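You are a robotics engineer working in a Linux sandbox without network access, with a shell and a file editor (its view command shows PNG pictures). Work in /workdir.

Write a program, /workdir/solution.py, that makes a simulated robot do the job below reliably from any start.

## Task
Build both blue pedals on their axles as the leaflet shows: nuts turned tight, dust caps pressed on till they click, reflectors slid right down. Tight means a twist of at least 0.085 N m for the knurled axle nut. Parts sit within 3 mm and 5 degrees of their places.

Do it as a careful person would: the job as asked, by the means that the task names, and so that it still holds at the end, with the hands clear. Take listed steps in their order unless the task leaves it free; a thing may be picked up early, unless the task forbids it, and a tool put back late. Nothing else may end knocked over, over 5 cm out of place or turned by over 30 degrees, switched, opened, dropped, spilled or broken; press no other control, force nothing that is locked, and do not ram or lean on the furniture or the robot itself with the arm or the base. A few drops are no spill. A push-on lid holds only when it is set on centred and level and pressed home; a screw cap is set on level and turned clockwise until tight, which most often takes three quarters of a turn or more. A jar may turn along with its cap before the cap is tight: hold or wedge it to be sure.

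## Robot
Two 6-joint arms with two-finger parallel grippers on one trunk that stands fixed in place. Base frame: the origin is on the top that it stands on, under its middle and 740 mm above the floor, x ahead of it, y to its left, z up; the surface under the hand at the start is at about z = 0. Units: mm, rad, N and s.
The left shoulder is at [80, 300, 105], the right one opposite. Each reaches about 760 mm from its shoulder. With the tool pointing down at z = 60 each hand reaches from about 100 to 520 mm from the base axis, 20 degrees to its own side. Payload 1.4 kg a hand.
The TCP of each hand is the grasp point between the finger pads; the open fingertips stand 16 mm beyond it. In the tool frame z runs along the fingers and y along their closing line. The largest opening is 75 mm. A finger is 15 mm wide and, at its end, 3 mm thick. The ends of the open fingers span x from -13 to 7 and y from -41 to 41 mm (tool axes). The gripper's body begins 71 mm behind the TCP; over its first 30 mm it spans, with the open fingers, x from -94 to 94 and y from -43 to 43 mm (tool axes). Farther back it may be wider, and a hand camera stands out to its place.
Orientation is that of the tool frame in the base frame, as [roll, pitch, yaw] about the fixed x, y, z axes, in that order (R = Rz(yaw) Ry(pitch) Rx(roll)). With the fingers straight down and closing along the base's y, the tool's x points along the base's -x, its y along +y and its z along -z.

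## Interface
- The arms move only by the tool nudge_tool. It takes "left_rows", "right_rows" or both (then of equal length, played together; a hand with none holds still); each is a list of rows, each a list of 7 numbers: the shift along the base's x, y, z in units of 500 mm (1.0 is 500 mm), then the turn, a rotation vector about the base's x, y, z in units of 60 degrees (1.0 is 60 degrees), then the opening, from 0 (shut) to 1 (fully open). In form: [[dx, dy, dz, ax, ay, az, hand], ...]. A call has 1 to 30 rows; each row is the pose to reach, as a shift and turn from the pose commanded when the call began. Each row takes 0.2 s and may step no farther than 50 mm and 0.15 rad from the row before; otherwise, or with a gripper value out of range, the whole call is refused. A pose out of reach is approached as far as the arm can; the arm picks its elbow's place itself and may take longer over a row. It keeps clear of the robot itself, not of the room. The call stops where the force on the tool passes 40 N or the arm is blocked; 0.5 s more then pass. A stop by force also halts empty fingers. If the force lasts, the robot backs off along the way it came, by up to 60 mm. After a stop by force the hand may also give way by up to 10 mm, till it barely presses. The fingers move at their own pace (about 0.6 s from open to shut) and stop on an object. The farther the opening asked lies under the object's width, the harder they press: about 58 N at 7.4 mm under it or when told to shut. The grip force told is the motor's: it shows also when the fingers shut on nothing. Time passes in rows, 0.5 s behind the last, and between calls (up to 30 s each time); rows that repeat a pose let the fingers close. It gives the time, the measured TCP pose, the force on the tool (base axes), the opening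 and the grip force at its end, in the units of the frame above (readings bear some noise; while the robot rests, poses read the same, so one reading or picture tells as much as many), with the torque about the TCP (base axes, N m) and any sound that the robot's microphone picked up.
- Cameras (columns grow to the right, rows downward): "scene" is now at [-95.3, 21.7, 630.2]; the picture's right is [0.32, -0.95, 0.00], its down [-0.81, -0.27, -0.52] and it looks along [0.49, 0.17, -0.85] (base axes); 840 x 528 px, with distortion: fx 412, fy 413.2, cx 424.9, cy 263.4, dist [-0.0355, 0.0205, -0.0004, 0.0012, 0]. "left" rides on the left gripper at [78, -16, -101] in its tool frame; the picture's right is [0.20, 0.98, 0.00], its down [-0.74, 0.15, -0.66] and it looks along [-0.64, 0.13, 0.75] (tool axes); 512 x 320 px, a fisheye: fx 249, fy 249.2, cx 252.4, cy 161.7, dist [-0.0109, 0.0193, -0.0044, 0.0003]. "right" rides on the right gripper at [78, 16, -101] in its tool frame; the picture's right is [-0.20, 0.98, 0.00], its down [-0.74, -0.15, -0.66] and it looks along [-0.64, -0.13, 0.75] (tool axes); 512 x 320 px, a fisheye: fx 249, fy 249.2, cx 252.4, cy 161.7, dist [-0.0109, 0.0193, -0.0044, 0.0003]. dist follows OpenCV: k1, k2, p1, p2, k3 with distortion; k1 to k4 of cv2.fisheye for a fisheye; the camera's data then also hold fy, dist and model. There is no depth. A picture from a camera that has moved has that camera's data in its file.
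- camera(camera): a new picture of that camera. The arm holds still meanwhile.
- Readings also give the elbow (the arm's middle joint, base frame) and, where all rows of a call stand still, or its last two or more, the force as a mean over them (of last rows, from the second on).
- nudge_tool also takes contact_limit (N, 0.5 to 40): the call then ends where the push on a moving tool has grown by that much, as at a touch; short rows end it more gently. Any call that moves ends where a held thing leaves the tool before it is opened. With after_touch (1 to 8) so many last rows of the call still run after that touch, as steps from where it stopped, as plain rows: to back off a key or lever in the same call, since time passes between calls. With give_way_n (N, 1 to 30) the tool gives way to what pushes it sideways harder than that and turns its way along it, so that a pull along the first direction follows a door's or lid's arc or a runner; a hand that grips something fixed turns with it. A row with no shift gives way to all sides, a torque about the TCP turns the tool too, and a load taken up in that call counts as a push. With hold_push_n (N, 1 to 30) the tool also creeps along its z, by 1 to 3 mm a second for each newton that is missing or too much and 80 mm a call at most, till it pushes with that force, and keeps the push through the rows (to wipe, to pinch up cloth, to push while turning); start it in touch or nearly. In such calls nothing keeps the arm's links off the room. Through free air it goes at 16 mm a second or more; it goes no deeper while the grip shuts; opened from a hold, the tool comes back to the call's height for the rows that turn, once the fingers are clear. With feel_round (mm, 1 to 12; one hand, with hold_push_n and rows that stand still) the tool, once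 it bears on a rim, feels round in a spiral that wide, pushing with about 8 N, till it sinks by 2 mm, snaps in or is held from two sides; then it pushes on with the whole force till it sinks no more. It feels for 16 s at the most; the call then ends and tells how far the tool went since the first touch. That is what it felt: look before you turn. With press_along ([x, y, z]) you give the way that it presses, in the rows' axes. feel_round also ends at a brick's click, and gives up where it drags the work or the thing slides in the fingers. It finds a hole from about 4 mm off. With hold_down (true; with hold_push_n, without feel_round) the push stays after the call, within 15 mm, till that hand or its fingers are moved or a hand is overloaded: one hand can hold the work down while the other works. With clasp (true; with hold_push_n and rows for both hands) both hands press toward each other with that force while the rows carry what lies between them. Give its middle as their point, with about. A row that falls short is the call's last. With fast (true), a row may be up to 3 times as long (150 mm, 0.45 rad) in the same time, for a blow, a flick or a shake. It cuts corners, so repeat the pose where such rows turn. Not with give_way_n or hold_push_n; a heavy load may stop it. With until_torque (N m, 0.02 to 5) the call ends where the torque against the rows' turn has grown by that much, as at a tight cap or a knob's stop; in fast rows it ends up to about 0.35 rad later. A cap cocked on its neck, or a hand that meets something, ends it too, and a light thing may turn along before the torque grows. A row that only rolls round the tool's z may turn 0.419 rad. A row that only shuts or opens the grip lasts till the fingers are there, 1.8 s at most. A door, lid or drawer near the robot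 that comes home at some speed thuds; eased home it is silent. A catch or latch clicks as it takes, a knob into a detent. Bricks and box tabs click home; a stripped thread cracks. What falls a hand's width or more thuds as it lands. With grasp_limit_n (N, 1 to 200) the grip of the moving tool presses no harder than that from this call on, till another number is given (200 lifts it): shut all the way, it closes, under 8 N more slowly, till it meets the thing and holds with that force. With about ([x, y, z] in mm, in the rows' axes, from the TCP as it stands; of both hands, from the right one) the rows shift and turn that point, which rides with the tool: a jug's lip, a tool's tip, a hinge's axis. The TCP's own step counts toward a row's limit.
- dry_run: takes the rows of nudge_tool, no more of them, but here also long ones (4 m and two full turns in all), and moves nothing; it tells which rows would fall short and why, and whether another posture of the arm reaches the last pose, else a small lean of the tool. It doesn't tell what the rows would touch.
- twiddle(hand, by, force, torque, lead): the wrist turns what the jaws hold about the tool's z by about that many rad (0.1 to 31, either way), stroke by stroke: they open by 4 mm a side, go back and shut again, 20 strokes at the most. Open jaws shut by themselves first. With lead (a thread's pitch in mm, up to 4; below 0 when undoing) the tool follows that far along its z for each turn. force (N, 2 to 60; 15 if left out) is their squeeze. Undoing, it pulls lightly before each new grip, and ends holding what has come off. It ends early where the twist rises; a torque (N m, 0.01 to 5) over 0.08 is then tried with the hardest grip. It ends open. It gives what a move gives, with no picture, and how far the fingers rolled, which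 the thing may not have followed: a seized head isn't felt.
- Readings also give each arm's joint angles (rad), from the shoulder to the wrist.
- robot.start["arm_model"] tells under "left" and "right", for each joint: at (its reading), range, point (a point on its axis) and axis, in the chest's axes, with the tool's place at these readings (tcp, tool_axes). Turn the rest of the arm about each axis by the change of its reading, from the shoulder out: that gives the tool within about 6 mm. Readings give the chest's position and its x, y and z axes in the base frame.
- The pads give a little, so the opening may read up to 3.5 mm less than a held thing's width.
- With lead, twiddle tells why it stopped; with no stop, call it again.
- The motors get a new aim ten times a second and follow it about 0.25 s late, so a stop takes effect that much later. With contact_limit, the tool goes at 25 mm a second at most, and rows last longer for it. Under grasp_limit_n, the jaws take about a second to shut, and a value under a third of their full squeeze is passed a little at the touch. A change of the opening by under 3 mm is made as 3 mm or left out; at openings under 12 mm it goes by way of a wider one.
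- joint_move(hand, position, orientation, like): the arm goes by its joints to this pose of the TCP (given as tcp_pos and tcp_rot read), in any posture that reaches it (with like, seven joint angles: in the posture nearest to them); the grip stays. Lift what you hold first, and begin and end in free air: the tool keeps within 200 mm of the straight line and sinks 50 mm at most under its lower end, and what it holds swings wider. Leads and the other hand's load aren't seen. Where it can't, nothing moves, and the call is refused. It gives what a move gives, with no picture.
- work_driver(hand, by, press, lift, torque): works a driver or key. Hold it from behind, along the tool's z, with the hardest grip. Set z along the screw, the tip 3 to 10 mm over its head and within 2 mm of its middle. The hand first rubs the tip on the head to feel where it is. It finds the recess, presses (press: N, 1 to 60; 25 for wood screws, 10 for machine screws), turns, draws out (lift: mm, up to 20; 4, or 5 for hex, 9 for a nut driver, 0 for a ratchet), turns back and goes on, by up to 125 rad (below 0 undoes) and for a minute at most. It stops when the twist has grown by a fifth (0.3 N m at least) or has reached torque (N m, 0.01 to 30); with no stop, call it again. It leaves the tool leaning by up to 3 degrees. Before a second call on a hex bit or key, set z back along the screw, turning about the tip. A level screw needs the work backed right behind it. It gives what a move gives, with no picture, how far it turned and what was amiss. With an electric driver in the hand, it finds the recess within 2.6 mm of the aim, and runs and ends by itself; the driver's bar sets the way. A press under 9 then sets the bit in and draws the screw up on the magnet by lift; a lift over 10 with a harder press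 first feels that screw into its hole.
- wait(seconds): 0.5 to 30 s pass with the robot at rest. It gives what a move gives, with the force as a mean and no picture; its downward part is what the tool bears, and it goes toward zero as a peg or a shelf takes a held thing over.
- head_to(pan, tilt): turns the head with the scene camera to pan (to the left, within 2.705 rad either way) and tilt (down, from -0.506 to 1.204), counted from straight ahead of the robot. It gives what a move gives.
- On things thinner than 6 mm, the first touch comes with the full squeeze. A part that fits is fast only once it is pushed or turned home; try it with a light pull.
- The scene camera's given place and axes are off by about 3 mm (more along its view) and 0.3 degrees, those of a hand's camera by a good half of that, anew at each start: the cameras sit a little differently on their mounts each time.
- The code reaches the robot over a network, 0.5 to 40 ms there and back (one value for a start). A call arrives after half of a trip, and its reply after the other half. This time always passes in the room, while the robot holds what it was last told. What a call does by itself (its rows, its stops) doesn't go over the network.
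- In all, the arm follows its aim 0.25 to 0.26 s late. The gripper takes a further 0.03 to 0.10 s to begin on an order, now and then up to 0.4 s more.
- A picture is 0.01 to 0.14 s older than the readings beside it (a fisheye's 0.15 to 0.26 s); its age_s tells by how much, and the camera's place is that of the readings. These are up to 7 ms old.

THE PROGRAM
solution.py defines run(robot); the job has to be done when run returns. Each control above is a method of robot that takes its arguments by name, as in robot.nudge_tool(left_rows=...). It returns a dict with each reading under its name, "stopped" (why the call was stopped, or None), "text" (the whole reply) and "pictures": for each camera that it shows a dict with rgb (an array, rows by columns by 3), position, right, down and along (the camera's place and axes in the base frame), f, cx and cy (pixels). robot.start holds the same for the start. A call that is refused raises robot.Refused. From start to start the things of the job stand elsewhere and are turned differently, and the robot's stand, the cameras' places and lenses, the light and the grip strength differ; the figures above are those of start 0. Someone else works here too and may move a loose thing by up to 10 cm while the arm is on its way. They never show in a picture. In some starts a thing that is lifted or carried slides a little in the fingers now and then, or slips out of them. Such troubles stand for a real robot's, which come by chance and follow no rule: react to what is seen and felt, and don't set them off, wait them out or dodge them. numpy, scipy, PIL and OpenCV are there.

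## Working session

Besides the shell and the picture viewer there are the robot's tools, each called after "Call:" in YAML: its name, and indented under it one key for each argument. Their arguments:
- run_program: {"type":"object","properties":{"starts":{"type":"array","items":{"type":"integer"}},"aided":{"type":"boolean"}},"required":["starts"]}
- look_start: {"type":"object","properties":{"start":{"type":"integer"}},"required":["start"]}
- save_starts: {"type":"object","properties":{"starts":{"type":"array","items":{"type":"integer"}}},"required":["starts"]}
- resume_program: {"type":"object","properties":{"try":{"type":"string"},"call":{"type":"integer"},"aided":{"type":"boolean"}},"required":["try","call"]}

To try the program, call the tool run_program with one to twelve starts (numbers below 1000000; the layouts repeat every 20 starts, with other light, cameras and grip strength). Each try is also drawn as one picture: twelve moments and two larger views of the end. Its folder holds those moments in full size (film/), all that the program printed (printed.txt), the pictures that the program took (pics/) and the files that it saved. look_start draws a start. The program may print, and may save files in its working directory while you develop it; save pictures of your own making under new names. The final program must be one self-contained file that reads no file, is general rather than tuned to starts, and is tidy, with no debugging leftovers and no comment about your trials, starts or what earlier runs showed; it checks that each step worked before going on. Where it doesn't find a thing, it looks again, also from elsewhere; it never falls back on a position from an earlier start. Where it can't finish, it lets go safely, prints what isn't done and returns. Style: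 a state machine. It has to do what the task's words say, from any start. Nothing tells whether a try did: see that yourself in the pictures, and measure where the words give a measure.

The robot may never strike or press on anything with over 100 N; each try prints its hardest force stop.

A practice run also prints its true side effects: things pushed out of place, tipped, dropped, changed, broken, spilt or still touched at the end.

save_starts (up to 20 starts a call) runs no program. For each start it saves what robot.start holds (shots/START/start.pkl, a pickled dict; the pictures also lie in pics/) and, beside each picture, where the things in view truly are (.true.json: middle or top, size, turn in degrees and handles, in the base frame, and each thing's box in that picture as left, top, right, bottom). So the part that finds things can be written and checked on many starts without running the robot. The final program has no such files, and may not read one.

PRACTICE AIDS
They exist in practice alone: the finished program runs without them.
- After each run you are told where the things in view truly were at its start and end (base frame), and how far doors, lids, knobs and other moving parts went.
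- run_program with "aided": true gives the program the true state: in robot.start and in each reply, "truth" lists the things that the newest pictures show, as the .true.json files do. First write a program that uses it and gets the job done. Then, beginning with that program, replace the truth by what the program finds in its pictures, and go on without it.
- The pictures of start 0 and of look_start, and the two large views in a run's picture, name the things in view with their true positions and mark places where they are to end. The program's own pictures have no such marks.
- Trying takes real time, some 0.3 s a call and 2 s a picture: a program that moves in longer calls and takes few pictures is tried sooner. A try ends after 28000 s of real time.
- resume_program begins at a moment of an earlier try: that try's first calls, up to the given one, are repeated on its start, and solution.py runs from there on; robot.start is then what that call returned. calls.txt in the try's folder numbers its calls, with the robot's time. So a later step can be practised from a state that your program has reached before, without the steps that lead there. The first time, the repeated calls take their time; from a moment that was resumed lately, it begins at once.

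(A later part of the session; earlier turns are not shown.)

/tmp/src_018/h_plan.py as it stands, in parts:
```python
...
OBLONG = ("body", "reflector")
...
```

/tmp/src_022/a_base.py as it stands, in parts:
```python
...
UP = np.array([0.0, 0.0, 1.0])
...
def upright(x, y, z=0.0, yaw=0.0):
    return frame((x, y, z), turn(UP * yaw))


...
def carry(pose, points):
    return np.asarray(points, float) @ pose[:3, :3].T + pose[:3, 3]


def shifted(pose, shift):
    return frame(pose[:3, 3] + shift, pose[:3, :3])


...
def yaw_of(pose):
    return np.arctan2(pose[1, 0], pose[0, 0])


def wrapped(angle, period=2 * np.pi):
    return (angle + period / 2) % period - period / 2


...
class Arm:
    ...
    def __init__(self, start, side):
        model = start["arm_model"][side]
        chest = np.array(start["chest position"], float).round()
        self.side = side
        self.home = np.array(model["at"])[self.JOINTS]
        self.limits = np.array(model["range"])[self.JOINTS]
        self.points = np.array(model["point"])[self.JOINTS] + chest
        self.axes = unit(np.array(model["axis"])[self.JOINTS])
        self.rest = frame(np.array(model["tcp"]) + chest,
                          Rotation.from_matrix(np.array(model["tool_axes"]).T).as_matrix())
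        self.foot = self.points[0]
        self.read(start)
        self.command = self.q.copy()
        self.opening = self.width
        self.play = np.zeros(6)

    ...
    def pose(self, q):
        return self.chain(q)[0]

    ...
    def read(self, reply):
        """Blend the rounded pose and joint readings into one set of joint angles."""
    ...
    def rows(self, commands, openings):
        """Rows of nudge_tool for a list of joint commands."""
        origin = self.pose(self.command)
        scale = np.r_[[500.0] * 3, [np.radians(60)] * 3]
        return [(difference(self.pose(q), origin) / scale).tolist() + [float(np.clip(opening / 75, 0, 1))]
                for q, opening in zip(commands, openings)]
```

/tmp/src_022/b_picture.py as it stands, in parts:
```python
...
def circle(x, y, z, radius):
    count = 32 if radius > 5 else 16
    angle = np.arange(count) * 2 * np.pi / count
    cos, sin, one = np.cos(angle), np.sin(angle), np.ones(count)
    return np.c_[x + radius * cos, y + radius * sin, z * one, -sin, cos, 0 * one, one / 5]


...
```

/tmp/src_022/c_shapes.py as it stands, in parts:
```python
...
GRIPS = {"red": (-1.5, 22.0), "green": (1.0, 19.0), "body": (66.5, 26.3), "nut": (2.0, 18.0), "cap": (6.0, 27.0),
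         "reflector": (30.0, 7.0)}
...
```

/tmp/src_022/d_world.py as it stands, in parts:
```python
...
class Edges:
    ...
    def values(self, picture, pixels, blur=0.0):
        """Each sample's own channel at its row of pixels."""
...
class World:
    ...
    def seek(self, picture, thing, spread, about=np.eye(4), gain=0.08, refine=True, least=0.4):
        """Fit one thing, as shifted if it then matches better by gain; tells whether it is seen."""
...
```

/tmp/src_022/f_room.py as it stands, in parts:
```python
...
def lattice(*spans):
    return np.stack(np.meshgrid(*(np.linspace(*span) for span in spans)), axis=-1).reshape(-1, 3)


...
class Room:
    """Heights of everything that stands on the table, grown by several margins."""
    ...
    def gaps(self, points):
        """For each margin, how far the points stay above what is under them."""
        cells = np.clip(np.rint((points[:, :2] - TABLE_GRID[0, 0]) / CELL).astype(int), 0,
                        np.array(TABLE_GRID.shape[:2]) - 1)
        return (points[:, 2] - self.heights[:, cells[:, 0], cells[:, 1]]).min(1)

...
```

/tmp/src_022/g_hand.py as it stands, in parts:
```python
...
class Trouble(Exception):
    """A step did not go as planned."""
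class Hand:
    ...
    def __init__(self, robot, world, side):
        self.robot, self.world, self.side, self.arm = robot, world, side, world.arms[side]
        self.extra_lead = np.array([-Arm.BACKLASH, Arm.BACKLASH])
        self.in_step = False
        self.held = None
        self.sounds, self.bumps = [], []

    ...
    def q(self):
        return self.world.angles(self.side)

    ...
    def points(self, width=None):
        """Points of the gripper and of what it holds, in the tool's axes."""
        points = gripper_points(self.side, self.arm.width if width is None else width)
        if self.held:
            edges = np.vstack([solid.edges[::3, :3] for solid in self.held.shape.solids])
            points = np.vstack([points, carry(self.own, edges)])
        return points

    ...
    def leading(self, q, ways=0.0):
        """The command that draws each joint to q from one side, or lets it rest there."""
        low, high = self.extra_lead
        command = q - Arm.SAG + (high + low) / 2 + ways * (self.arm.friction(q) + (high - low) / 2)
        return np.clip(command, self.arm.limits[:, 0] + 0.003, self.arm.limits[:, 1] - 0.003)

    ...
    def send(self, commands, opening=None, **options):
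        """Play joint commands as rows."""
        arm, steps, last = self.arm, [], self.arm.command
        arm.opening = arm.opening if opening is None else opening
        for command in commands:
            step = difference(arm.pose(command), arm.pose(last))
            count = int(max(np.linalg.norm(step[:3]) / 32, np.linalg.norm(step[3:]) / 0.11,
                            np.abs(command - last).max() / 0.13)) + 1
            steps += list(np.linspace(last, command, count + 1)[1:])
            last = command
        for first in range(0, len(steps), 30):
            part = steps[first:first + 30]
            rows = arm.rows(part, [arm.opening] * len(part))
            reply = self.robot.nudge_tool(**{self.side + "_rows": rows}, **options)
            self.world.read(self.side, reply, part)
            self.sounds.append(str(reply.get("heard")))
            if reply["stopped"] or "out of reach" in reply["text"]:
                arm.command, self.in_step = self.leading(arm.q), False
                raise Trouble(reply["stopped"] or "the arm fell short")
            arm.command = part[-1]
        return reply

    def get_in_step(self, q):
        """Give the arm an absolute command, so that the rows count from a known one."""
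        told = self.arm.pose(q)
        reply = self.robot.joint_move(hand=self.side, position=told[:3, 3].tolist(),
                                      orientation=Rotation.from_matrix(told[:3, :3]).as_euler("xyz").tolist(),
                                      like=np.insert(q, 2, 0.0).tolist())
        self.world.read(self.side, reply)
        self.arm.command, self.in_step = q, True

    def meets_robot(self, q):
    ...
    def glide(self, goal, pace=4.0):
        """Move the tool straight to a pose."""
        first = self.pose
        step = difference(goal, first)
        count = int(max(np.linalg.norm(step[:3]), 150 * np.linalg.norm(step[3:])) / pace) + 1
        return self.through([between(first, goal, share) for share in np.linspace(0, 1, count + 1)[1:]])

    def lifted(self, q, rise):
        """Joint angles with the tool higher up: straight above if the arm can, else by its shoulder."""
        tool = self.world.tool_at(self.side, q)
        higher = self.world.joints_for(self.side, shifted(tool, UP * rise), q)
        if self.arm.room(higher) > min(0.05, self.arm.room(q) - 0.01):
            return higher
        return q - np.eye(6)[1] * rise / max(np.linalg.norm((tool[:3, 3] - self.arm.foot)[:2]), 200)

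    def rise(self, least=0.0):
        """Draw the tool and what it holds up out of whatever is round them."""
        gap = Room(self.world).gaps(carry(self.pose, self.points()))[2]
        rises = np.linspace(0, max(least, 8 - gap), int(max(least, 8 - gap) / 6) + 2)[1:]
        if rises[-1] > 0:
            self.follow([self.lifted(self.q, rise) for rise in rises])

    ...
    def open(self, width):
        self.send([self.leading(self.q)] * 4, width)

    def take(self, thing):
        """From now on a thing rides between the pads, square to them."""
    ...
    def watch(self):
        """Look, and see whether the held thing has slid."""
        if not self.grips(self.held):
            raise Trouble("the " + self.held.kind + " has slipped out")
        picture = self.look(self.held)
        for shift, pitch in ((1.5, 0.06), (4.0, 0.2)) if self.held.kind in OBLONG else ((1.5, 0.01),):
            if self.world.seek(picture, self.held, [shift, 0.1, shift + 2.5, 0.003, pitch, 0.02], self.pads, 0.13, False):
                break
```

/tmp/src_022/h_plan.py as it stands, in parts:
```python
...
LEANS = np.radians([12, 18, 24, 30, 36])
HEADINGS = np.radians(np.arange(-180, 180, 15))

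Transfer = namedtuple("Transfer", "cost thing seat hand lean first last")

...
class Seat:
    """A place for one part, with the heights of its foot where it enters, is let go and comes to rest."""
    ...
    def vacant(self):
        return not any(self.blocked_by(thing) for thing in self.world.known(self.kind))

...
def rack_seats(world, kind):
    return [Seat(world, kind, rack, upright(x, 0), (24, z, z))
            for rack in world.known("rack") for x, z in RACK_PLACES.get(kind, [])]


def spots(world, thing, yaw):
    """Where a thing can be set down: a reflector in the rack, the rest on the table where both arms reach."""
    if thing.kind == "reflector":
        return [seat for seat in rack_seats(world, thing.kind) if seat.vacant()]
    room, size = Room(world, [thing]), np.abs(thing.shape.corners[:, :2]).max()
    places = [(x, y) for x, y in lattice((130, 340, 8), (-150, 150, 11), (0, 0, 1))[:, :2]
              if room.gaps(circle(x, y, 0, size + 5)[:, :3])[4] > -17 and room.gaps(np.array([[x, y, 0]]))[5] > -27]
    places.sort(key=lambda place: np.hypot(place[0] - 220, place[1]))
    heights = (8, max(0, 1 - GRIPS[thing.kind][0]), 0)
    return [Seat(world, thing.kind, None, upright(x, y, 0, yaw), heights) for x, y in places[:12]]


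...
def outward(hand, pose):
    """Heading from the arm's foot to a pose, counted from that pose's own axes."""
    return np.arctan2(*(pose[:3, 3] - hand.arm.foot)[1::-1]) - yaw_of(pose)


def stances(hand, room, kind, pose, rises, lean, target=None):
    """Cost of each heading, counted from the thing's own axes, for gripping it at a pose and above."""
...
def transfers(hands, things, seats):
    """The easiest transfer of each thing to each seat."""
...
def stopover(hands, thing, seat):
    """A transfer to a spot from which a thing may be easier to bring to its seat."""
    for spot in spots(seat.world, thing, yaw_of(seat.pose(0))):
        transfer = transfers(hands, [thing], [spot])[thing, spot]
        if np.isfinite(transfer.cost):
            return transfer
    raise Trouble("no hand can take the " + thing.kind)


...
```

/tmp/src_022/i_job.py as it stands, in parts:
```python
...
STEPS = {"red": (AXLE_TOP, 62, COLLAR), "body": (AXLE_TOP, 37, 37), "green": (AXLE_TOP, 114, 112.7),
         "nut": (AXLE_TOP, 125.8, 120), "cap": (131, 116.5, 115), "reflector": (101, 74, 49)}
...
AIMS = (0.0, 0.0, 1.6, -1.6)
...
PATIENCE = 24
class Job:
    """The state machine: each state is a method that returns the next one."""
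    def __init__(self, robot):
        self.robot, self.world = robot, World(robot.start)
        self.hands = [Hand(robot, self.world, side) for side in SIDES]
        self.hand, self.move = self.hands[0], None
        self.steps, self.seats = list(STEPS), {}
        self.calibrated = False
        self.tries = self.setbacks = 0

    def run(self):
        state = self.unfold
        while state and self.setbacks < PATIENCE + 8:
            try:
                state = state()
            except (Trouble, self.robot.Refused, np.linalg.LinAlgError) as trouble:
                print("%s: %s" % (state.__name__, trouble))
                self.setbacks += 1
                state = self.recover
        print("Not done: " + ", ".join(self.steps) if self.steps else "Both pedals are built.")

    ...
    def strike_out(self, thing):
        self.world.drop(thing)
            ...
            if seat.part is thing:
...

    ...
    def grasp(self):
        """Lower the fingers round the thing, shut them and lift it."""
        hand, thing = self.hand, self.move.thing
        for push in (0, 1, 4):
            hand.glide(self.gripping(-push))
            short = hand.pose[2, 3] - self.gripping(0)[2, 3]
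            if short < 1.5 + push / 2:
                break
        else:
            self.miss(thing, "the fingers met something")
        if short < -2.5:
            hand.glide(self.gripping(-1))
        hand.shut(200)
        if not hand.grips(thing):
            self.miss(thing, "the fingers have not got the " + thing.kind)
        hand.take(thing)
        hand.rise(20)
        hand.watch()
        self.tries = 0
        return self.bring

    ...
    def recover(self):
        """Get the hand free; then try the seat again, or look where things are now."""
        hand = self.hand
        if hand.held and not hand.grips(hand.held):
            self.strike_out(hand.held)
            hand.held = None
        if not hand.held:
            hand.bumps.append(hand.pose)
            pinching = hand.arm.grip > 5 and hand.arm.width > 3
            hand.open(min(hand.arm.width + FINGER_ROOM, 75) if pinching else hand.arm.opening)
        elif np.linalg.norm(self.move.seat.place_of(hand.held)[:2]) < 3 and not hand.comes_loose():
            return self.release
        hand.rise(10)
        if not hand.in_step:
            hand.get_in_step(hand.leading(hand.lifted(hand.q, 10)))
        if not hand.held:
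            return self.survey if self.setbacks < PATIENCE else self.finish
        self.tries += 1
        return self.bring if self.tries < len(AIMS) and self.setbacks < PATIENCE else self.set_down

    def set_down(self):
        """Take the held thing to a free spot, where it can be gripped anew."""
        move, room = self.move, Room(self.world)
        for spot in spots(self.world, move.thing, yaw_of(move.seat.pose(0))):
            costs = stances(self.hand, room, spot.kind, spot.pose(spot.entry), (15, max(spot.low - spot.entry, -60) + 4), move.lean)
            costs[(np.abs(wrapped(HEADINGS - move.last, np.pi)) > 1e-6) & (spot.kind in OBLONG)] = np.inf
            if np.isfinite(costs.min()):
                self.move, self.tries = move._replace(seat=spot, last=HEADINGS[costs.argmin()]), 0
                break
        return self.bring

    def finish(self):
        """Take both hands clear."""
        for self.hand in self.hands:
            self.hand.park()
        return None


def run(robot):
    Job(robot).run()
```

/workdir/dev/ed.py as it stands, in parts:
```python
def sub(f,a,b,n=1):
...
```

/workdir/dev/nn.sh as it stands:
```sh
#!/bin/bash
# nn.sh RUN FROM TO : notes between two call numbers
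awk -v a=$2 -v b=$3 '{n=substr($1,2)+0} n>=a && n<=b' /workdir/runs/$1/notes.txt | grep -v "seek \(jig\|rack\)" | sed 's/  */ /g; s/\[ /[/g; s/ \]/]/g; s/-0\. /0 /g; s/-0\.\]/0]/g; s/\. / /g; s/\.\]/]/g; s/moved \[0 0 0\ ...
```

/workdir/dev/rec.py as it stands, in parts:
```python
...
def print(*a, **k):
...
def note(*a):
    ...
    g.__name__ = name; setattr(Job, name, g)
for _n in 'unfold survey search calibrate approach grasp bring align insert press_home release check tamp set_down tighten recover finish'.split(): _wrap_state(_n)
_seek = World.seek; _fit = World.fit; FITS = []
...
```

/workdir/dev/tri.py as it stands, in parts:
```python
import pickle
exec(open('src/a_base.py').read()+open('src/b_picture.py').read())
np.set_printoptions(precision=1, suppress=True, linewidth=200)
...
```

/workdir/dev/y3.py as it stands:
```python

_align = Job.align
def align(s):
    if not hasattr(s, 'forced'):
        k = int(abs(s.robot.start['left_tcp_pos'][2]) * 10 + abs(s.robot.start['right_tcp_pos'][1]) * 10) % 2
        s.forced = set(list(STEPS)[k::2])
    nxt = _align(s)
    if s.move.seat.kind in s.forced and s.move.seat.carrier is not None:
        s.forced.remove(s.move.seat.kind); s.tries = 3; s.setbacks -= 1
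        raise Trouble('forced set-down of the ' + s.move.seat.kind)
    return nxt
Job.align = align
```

```bash
cd /workdir; cat runs/022_start148/printed.txt; grep -n "== \(approach\|set_down\|survey\|recover\|search\)" runs/022_start148/notes.txt | cut -c1-110 | head -40; echo; dev/nn.sh 022_start151 880 1000 170 | grep -v "seek \(cap\|reflector\|body\)" | head -40
```

```text
align: forced set-down of the red
align: forced set-down of the green
choose: no hand can take the green
align: forced set-down of the cap
insert: the reflector catches at a height of 99 mm
Both pedals are built.
real 2937 s, cpu 109 s
2:#4 == survey 
4:#66 == approach red left cost 1.2 lean 12 -150 -120 from [245.5 135.5  13. ]
15:#86 == recover 
16:#90 == set_down 
27:#271 == approach red right cost 1.3 lean 18 -30 -45 from [228.  -83.7  13. ]
50:#435 == approach red left cost 2.4 lean 12 -150 -120 from [160.   -0.   -0.2]
70:#464 == approach body left cost 1.6 lean 30 -150 -150 from [416.4 300.6   0. ]
98:#519 == approach body left cost 1.9 lean 24 -120 -120 from [478.1  -3.   -0. ]
128:#660 == approach green left cost 1.5 lean 12 -105 -120 from [249.7 191.   13. ]
140:#686 == recover 
141:#690 == set_down 
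153:#762 == approach green left cost 1.6 lean 12 -150 -120 from [ 223.3 -138.6   13. ]
171:#1372 == recover 
173:#1374 == survey 
181:#1504 == approach green right cost 2.9 lean 18 45 -45 from [159.9   0.4  -0.7]
199:#1532 == approach nut left cost 2.8 lean 12 -75 -120 from [312.5 168.7  -0. ]
252:#1670 == approach nut right cost 2.8 lean 24 45 -45 from [ 336.4 -105.7    0. ]
308:#1867 == approach cap right cost 1.4 lean 18 30 -45 from [ 387. -162.    0.]
320:#1884 == recover 
321:#1888 == set_down 
335:#2135 == approach cap right cost 1.4 lean 18 30 -45 from [160.2  -0.1   0.5]
358:#2206 == approach cap left cost 1.5 lean 12 30 -120 from [226.9 258.1   0. ]
385:#2304 == approach reflector left cost 1.9 lean 12 -90 -90 from [238.1  43.7   5. ]
404:#2350 == recover 
416:#2403 == approach reflector left cost 1.8 lean 12 -90 -90 from [241.   79.7   5. ]
434:#2457 == approach reflector left cost 2.4 lean 18 -90 -90 from [235.1   7.9   5. ]
452:#2499 == approach reflector right cost 2.5 lean 18 -90 -90 from [232.2 -28.    5. ]

#923 == approach green right cost 2.0 lean 12 -90 -60 from [166.6 -239.6 13]
#926 seek green seen 0.87/0.90 at [166.6 -239.6 13] true-est [1.4 -4.4 0.5] z [13.0, 20.0] tilt 0 est 0.0
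#932 seek green seen 0.82/0.84 at [166.6 -239.6 13] true-est [1.4 -4.4 0.5] z [13.0, 20.0] tilt 0 est 0.0
#932 == grasp 
#933 glide to z 31.1 miss [0.9 0.7 3] F [-0.1, -1.5, 2.2] w 32.7
#934 XX Trouble('the arm fell short')
#934 == recover 
#934 open [0.02, 0.11, 0.05] grip 0.1 32.7
#937 == survey 
#941 seek green seen 0.86/0.86 at [219.7 -0.1 -0.5] true-est [1.3 -3.9 1] z [0.0, 7.0] tilt 0 est 0.0
#941 seek nut seen 0.92/0.93 at [233.5 82.6 0] true-est [1.5 -4.6 0.5] z [0.0, 11.0] tilt 0 est 0.0
#941 seek nut seen 0.91/0.93 at [258.1 -172.3 0] true-est [1.9 -3.7 0.5] z [0.0, 11.0] tilt 0 est 0.0
```

```bash
cd /workdir; cat dev/ed.py; cat > /tmp/e1.py <<'E'
exec(open('dev/ed.py').read())
sub('src/a_base.py','''        self.command = self.q.copy()
        self.opening = self.width
''','''        self.command, self.in_step = self.q.copy(), False
        self.opening = self.width
''')
sub('src/g_hand.py','''        self.in_step = False
        self.held = None
''','''        self.held = None
''')
sub('src/g_hand.py','''            self.in_step = False
            raise Trouble("something holds''','''            self.arm.in_step = False
            raise Trouble("something holds''')
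sub('src/g_hand.py','''        """Play joint commands as rows."""''','''        """Play joint commands as rows; a stop resets the commands of both arms."""''')
sub('src/g_hand.py','''                arm.command, self.in_step = self.leading(arm.q), False
''','''                for each in self.world.arms.values():
                    each.command, each.in_step = each.q, False
''')
sub('src/g_hand.py','''        self.arm.command, self.in_step = q, True
''','''        self.arm.command, self.arm.in_step = q, True
''')
sub('src/g_hand.py','''        for shift, pitch in ((1.5, 0.06), (4.0, 0.2)) if self.held.kind in OBLONG else ((1.5, 0.01),):
            if self.world.seek(picture, self.held, [shift, 0.1, shift + 2.5, 0.003, pitch, 0.02], self.pads, 0.13, False):
                break
''','''        slides = ((1.5, 4, 0.06), (4, 6.5, 0.2)) if self.held.kind in OBLONG else ((0.9, 1.3, 0.01), (1.5, 4, 0.01))
        for across, along, pitch in slides:
            spread = [across, 0.1, along, 0.003, pitch, 0.02]
            if self.world.seek(picture, self.held, spread, self.pads, gain=0.13, refine=False):
                break
''')
sub('src/h_plan.py','''def spots(world, thing, yaw):
    """Where a thing can be set down: a reflector in the rack, the rest on the table where both arms reach."""
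    if thing.kind == "reflector":
        return [seat for seat in rack_seats(world, thing.kind) if seat.vacant()]
    room, size = Room(world, [thing]), np.abs(thing.shape.corners[:, :2]).max()
    places = [(x, y) for x, y in lattice((130, 340, 8), (-150, 150, 11), (0, 0, 1))[:, :2]
              if room.gaps(circle(x, y, 0, size + 5)[:, :3])[4] > -17 and room.gaps(np.array([[x, y, 0]]))[5] > -27]
    places.sort(key=lambda place: np.hypot(place[0] - 220, place[1]))
    heights = (8, max(0, 1 - GRIPS[thing.kind][0]), 0)
    return [Seat(world, thing.kind, None, upright(x, y, 0, yaw), heights) for x, y in places[:12]]
''','''def spots(world, thing, near, yaw):
    """Free places on the table for a thing, near a point."""
    room, size = Room(world, [thing]), np.abs(thing.shape.corners[:, :2]).max()
    places = sorted([near, *lattice((160, 490, 12), (-300, 300, 21), (0, 0, 1))[:, :2]],
                    key=lambda place: np.linalg.norm(place - near))
    free = [(x, y) for x, y in places
            if room.gaps(circle(x, y, 0, size + 5)[:, :3])[3] > -11 and room.gaps(np.array([[x, y, 0]]))[5] > -27]
    heights = (8, max(0, 1 - GRIPS[thing.kind][0]), 0)
    return [Seat(world, thing.kind, None, upright(x, y, 0, yaw), heights) for x, y in free[:12]]
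''')
sub('src/h_plan.py','''    """A transfer to a spot from which a thing may be easier to bring to its seat."""
    for spot in spots(seat.world, thing, yaw_of(seat.pose(0))):
        transfer = transfers(hands, [thing], [spot])[thing, spot]
        if np.isfinite(transfer.cost):
            return transfer
    raise Trouble("no hand can take the " + thing.kind)
''','''    """A transfer to a place from which a thing may be easier to bring to its seat."""
    places = free_slots(seat.world, thing) or spots(seat.world, thing, BETWEEN_ARMS, yaw_of(seat.pose(0)))
    options = [move for move in transfers(hands, [thing], places).values() if np.isfinite(move.cost)]
    if not options:
        raise Trouble("no hand can take the " + thing.kind)
    return min(options, key=lambda move: move.cost)


def ways_back(move, origin):
    """Transfers that put a held thing down near where it came from, the best first."""
    hand, thing, options = move.hand, move.thing, []
    room, yaw = Room(hand.world), outward(hand, upright(*origin)) - move.last
    for spot in free_slots(hand.world, thing) + spots(hand.world, thing, origin, yaw):
        costs = stances(hand, room, thing.kind, spot.pose(spot.entry), (15, spot.low - spot.entry + 4), move.lean)
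        costs[(np.abs(wrapped(HEADINGS - move.last, np.pi)) > 1e-6) & (thing.kind in OBLONG)] = np.inf
        if np.isfinite(costs.min()):
            options.append(move._replace(cost=costs.min(), seat=spot, last=HEADINGS[costs.argmin()]))
    return sorted(options, key=lambda option: (option.seat.carrier is None, option.cost))
''')
sub('src/h_plan.py','''def spots(world''','''def free_slots(world, thing):
    """The empty slots of the rack, if the thing is a reflector."""
    return [seat for seat in rack_seats(world, thing.kind) if thing.kind == "reflector" and seat.vacant()]


def spots(world''')
sub('src/h_plan.py','''HEADINGS = np.radians(np.arange(-180, 180, 15))
''','''HEADINGS = np.radians(np.arange(-180, 180, 15))
BETWEEN_ARMS = np.array([260.0, 0.0])
''')
sub('src/i_job.py','''        self.steps, self.seats = list(STEPS), {}
''','''        self.steps, self.seats = list(STEPS), {}
        self.origin, self.ways_back = None, None
''')
sub('src/i_job.py','''        hand.take(thing)
        hand.rise(20)
        hand.watch()
        self.tries = 0
''','''        hand.take(thing)
        self.origin, self.ways_back, self.tries = self.world.pose(thing)[:2, 3], None, 0
        hand.rise(20)
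        hand.watch()
''')
sub('src/i_job.py','''        if not hand.in_step:
            hand.get_in_step(hand.leading(hand.lifted(hand.q, 10)))
''','''        for each in self.hands:
            if not each.arm.in_step:
                each.get_in_step(each.leading(each.lifted(each.q, 10)))
''')
old=open('src/i_job.py').read(); a=old.index('    def set_down(self):'); b=old.index('    def finish(self):')
open('src/i_job.py','w').write(old[:a]+'''    def set_down(self):
        """Take the held thing to the next free place, where it can be gripped anew."""
        if self.ways_back is None:
            self.ways_back = ways_back(self.move, self.origin)
        if not self.ways_back or self.setbacks > PATIENCE + 4:
            return self.let_go
        self.move, self.tries = self.ways_back.pop(0), len(AIMS)
        return self.bring

    def let_go(self):
        """Lower the held thing onto whatever is under it, for the fingers to open there."""
        hand = self.hand
        gap = Room(self.world).gaps(carry(hand.pose, hand.points()))[0]
        self.strike_out(hand.held)
        hand.held = None
        hand.glide(shifted(hand.pose, -UP * max(gap, 0)))
        return self.recover

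'''+old[b:])
E
python3 /tmp/e1.py; grep -n "in_step" src/*.py dev/*.py; cat dev/sim.py | head -120; cat dev/dryall.sh
```

```text
def sub(f,a,b,n=1):
    f='/workdir/'+f; s=open(f).read(); assert s.count(a)>=1,(f,a); assert n==0 or s.count(a)==n,(f,s.count(a),a); open(f,'w').write(s.replace(a,b))
src/a_base.py:106:        self.command, self.in_step = self.q.copy(), False
src/g_hand.py:84:            self.arm.in_step = False
src/g_hand.py:108:                    each.command, each.in_step = each.q, False
src/g_hand.py:113:    def get_in_step(self, q):
src/g_hand.py:120:        self.arm.command, self.arm.in_step = q, True
src/i_job.py:132:            self.hand.get_in_step(self.hand.outlook(0, 330, 165, 12))
src/i_job.py:427:            if not each.arm.in_step:
src/i_job.py:428:                each.get_in_step(each.leading(each.lifted(each.q, 10)))
dev/xa.py:15:        h.arm.command = polar(h, 0, 330, 165, 12); h.get_in_step()
"""A dry robot without contacts or pictures, to catch slips of the pen."""
import sys,pickle,os,numpy as np
g={}; exec(compile(''.join(open(f).read() for f in sorted(__import__('glob').glob('/workdir/src/[a-z]_*.py'))+['/workdir/dev/rec.py','/workdir/dev/dry.py']),'solution.py','exec'),g); G=type('G',(),g)
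S=int(sys.argv[1]) if len(sys.argv)>1 else 0
L=pickle.load(open(f'/workdir/data/s{S}/log.pkl','rb')); R=g['Rotation']
class Dry:
    Refused=ValueError
    def __init__(s):
        s.start=L[0]['rep']; s.A={h:g['Arm'](s.start,h) for h in('left','right')}; s.w={h:75. for h in s.A}
        if g.get('PREFIX'):
            P=pickle.load(open('/workdir/runs/%s/log.pkl'%g['PREFIX'][0],'rb'))
            last=[p[2] for p in P[:g['PREFIX'][1]+1] if 'left_tcp_pos' in p[2]][-1]
            for a in s.A.values(): a.read(last); a.command=a.q.copy()
    def rep(s):
        r=dict(s.start); r['stopped']=None; r['text']=''
        for h,a in s.A.items():
            T=a.pose(a.q); r[h+'_tcp_pos']=T[:3,3]; r[h+'_tcp_rot']=R.from_matrix(T[:3,:3]).as_euler('xyz'); r[h+'_joint angles']=np.insert(a.q,2,0); r[h+'_width']=s.w[h]
        return r
    def go(s,a,T):
        a.command=a.joints_for(T,a.command); assert a.room(a.command)>=0,('limit',a.command); a.q=np.clip(a.q,a.command+a.SAG-a.friction(a.q),a.command+a.SAG+a.friction(a.q))
    def joint_move(s,hand,position,orientation,like=None):
        s.go(s.A[hand],g['frame'](position,R.from_euler('xyz',orientation).as_matrix())); return s.rep()
    def nudge_tool(s,**k):
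        for h,a in s.A.items():
            if h+'_rows' in k:
                M=np.array([[0]*7]+k[h+'_rows']); d=np.diff(M,axis=0); assert len(M)<=31 and np.linalg.norm(d[:,:3],axis=1).max()*500<50 and np.linalg.norm(d[:,3:6],axis=1).max()*1.047<.15
                T=a.pose(a.command)
                for m in M[1:]: s.go(a,g['frame'](T[:3,3]+m[:3]*500,g['turn'](m[3:6]*np.pi/3)@T[:3,:3])); s.w[h]=max(m[6]*75,float(os.environ.get('W',20)))
        return s.rep()
    def dry_run(s,**k): Dry.count+=1; return dict(text='')
    count=0
    def camera(s,camera):
        if camera=='scene': return L[9]['rep']
        p=dict(s.start['pictures'][camera]); p['rgb']=p['rgb']*0+100; return dict(pictures={camera:p})
    def __getattr__(s,n): return lambda *a,**k:s.rep()
os.chdir('/tmp'); g['run'](Dry()); print('dry run ok, dry_run calls',Dry.count)
#!/bin/bash
cd /workdir; export OMP_NUM_THREADS=1 OPENBLAS_NUM_THREADS=1
seq 0 19 | xargs -P2 -I{} sh -c 'timeout 250 python3 dev/sim.py {} > /tmp/d{}.txt 2>&1'
for i in $(seq 0 19); do echo "$i: $(grep -c XX /tmp/d$i.txt) XX; $(grep '== approach' /tmp/d$i.txt | awk '{printf "%s%s%s ", substr($4,1,3), substr($5,1,1), $7}') $(tail -2 /tmp/d$i.txt | tr '\n' ' ')"; done
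```

```bash
cd /workdir; cat > /tmp/e2.py <<'E'
exec(open('dev/ed.py').read())
sub('src/i_job.py','''                state = self.recover
        print(''','''                state = self.let_go if self.hand.held and self.setbacks > PATIENCE + 4 else self.recover
        print(''')
sub('src/i_job.py','''        if not self.ways_back or self.setbacks > PATIENCE + 4:
''','''        if not self.ways_back:
''')
sub('dev/rec.py',"set_down tighten","set_down let_go tighten")
sub('dev/sim.py',"['/workdir/dev/rec.py','/workdir/dev/dry.py']","['/workdir/dev/rec.py','/workdir/dev/dry.py']+sys.argv[2:]")
E
python3 /tmp/e2.py; cat dev/dry.py; cat dev/build.sh
```

```text
World.seek = lambda *a, **k: True
World.observe = lambda w, p, T, least=.45, f=World.observe: f(w, p, T, least) if p.name == 'scene' else {}
Hand.grips = lambda s, t: True
def _p(h, goal, force): h.sounds.append('snap')
Hand.press = _p
_th = Hand.through
def th(h, poses):
    r = dict(_th(h, poses)); r[h.side + '_ft_torque'] = [0, 0, 0.3 if h.arm.opening == 0 else 0]; r[h.side + '_ft_torque'][2] *= any(t.kind == 'nut' and 100 < h.world.pose(t)[2, 3] < 121 and np.linalg.norm(h.world.pose(t)[:2, 3] - h.pose[:2, 3]) < 30 for t in h.world.things); return r
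Hand.through = th
#!/bin/bash
cd /workdir; cat src/[a-z]_*.py dev/rec.py "$@" > solution.py; python3 -c "import ast;ast.parse(open('solution.py').read())"
```

```bash
cd /workdir; export OMP_NUM_THREADS=1 OPENBLAS_NUM_THREADS=1
cat > dev/y4.py <<'E'

_align = Job.align
def align(s):
    if not hasattr(s, 'forced'): s.forced = set(STEPS)
    nxt = _align(s)
    if s.move.seat.kind in s.forced and s.move.seat.carrier is not None:
        s.forced.remove(s.move.seat.kind); s.tries = 3; s.setbacks -= 1
        raise Trouble('forced set-down of the ' + s.move.seat.kind)
    return nxt
Job.align = align
_wb = ways_back
def ways_back(m, o):
    r = _wb(m, o); note('   ways', m.thing.kind, o, len(r), [(round(float(v.cost), 1), v.seat.pose(0)[:2, 3]) for v in r[:3]]); return r
E
cat > dev/y5.py <<'E'

def insert(s): raise Trouble('forced catch')
Job.insert = insert
E
(timeout 280 python3 dev/sim.py 5 dev/y4.py > /tmp/a.txt 2>&1 & timeout 280 python3 dev/sim.py 8 dev/y5.py > /tmp/b.txt 2>&1; wait); grep -h "ways\|XX\|dry run\|Error\|built\|Not done\|== approach" /tmp/a.txt | cut -c1-200; tail -3 /tmp/a.txt; grep -h "== \|dry run\|Error\|built\|Not done" /tmp/b.txt | awk '{printf "%s ",$3}'; tail -3 /tmp/b.txt
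```

```text
#136 == approach red left cost 1.3 lean 18 -150 -135 from [220.4  -2.3  13. ]
#232    ways red [220.6  -2.3] 12 [(0.6, array([310.,  30.])), (0.6, array([160.,   0.])), (0.6, array([160., -60.]))]
#282 == approach red left cost 1.4 lean 12 -90 -105 from [231.6 217.4  13. ]
#302 == approach red left cost 2.6 lean 18 -150 -135 from [310.  30.   0.]
#322 == approach body left cost 1.9 lean 24 -90 -90 from [468.9  91.1  -0. ]
#359    ways body [468.9  91.1] 7 [(0.3, array([370., 300.])), (0.3, array([340., 300.])), (0.7, array([ 190., -150.]))]
#368 == approach body left cost 1.6 lean 24 -90 -90 from [370. 300.   0.]
#392 == approach body right cost 2.1 lean 36 -75 -75 from [ 407.9 -166.6   -0. ]
#534 == approach green left cost 1.6 lean 18 -150 -135 from [217.7 -57.3  13. ]
#630    ways green [217.8 -57.2] 12 [(0.6, array([280.,   0.])), (0.6, array([160., -60.])), (0.6, array([160., -30.]))]
#681 == approach green left cost 1.6 lean 12 -60 -120 from [234.4 272.3  13. ]
#700 == approach green left cost 2.9 lean 18 -165 -135 from [280.   0.   0.]
#718 == approach nut left cost 2.5 lean 12 0 -105 from [442.1 251.8   0. ]
#735    ways nut [442.1 251.8] 12 [(0.6, array([442.1, 251.8])), (0.6, array([400., 300.])), (0.6, array([430., 300.]))]
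#744 == approach nut left cost 2.5 lean 12 -180 -105 from [442.1 251.8   0. ]
#851 == approach nut right cost 3.0 lean 24 30 -45 from [428.1 -64.2   0. ]
#962 == approach cap left cost 1.5 lean 12 -60 -105 from [291.  -80.3  -0. ]
#979    ways cap [291.1 -80.2] 12 [(0.3, array([280., -30.])), (0.3, array([280., -60.])), (0.3, array([310., -30.]))]
#988 == approach cap left cost 1.4 lean 12 -60 -105 from [280. -30.   0.]
#1008 == approach cap left cost 1.9 lean 24 0 -135 from [306.3 194.   -0. ]
#1056 == approach reflector left cost 2.8 lean 12 -90 -90 from [225.1  89.6   5. ]
#1077    ways reflector [225.1  89.8] 11 [(0.7, array([225.1,  89.6])), (0.2, array([280.,  30.])), (0.2, array([160.,  90.]))]
#1114 == approach reflector left cost 2.8 lean 12 -90 -90 from [225.1  89.6   5. ]
#1152 == approach reflector left cost 2.9 lean 12 -90 -90 from [223.3  53.6   5. ]
#1174 == approach reflector left cost 2.9 lean 12 -90 -90 from [226.9 125.5   5. ]
#1196 == approach reflector left cost 3.1 lean 18 -90 -90 from [228.7 161.5   5. ]
Both pedals are built.
dry run ok, dry_run calls 580
#1214 == finish 
Both pedals are built.
dry run ok, dry_run calls 580
unfold survey calibrate approach grasp bring align recover bring align recover bring align recover bring align recover set_down bring align recover set_down bring align recover set_down bring align recover set_down bring align recover set_down bring align recover set_down bring align recover set_down bring align recover set_down bring align recover set_down bring align recover set_down bring align recover set_down bring align recover set_down bring align recover set_down let_go recover survey approach grasp bring align recover bring align recover bring align recover bring align recover set_down bring align recover set_down bring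 align recover set_down bring align recover set_down bring align recover set_down bring align recover set_down bring align recover set_down bring align recover set_down bring align recover set_down bring align let_go recover finish red, ok, #564 == finish 
Not done: red, body, green, nut, cap, reflector
dry run ok, dry_run calls 287
```

```bash
cd /workdir; cat > /tmp/e3.py <<'E'
exec(open('dev/ed.py').read())
sub('src/h_plan.py',"(15, spot.low - spot.entry + 4)","(30, spot.low - spot.entry + 4)")
E
python3 /tmp/e3.py; dev/build.sh dev/y3.py && rm -rf /tmp/src_023 && cp -r src /tmp/src_023; export OMP_NUM_THREADS=1 OPENBLAS_NUM_THREADS=1; timeout 280 python3 dev/sim.py 12 dev/y3.py | tail -2
```

```text
Both pedals are built.
dry run ok, dry_run calls 549
```

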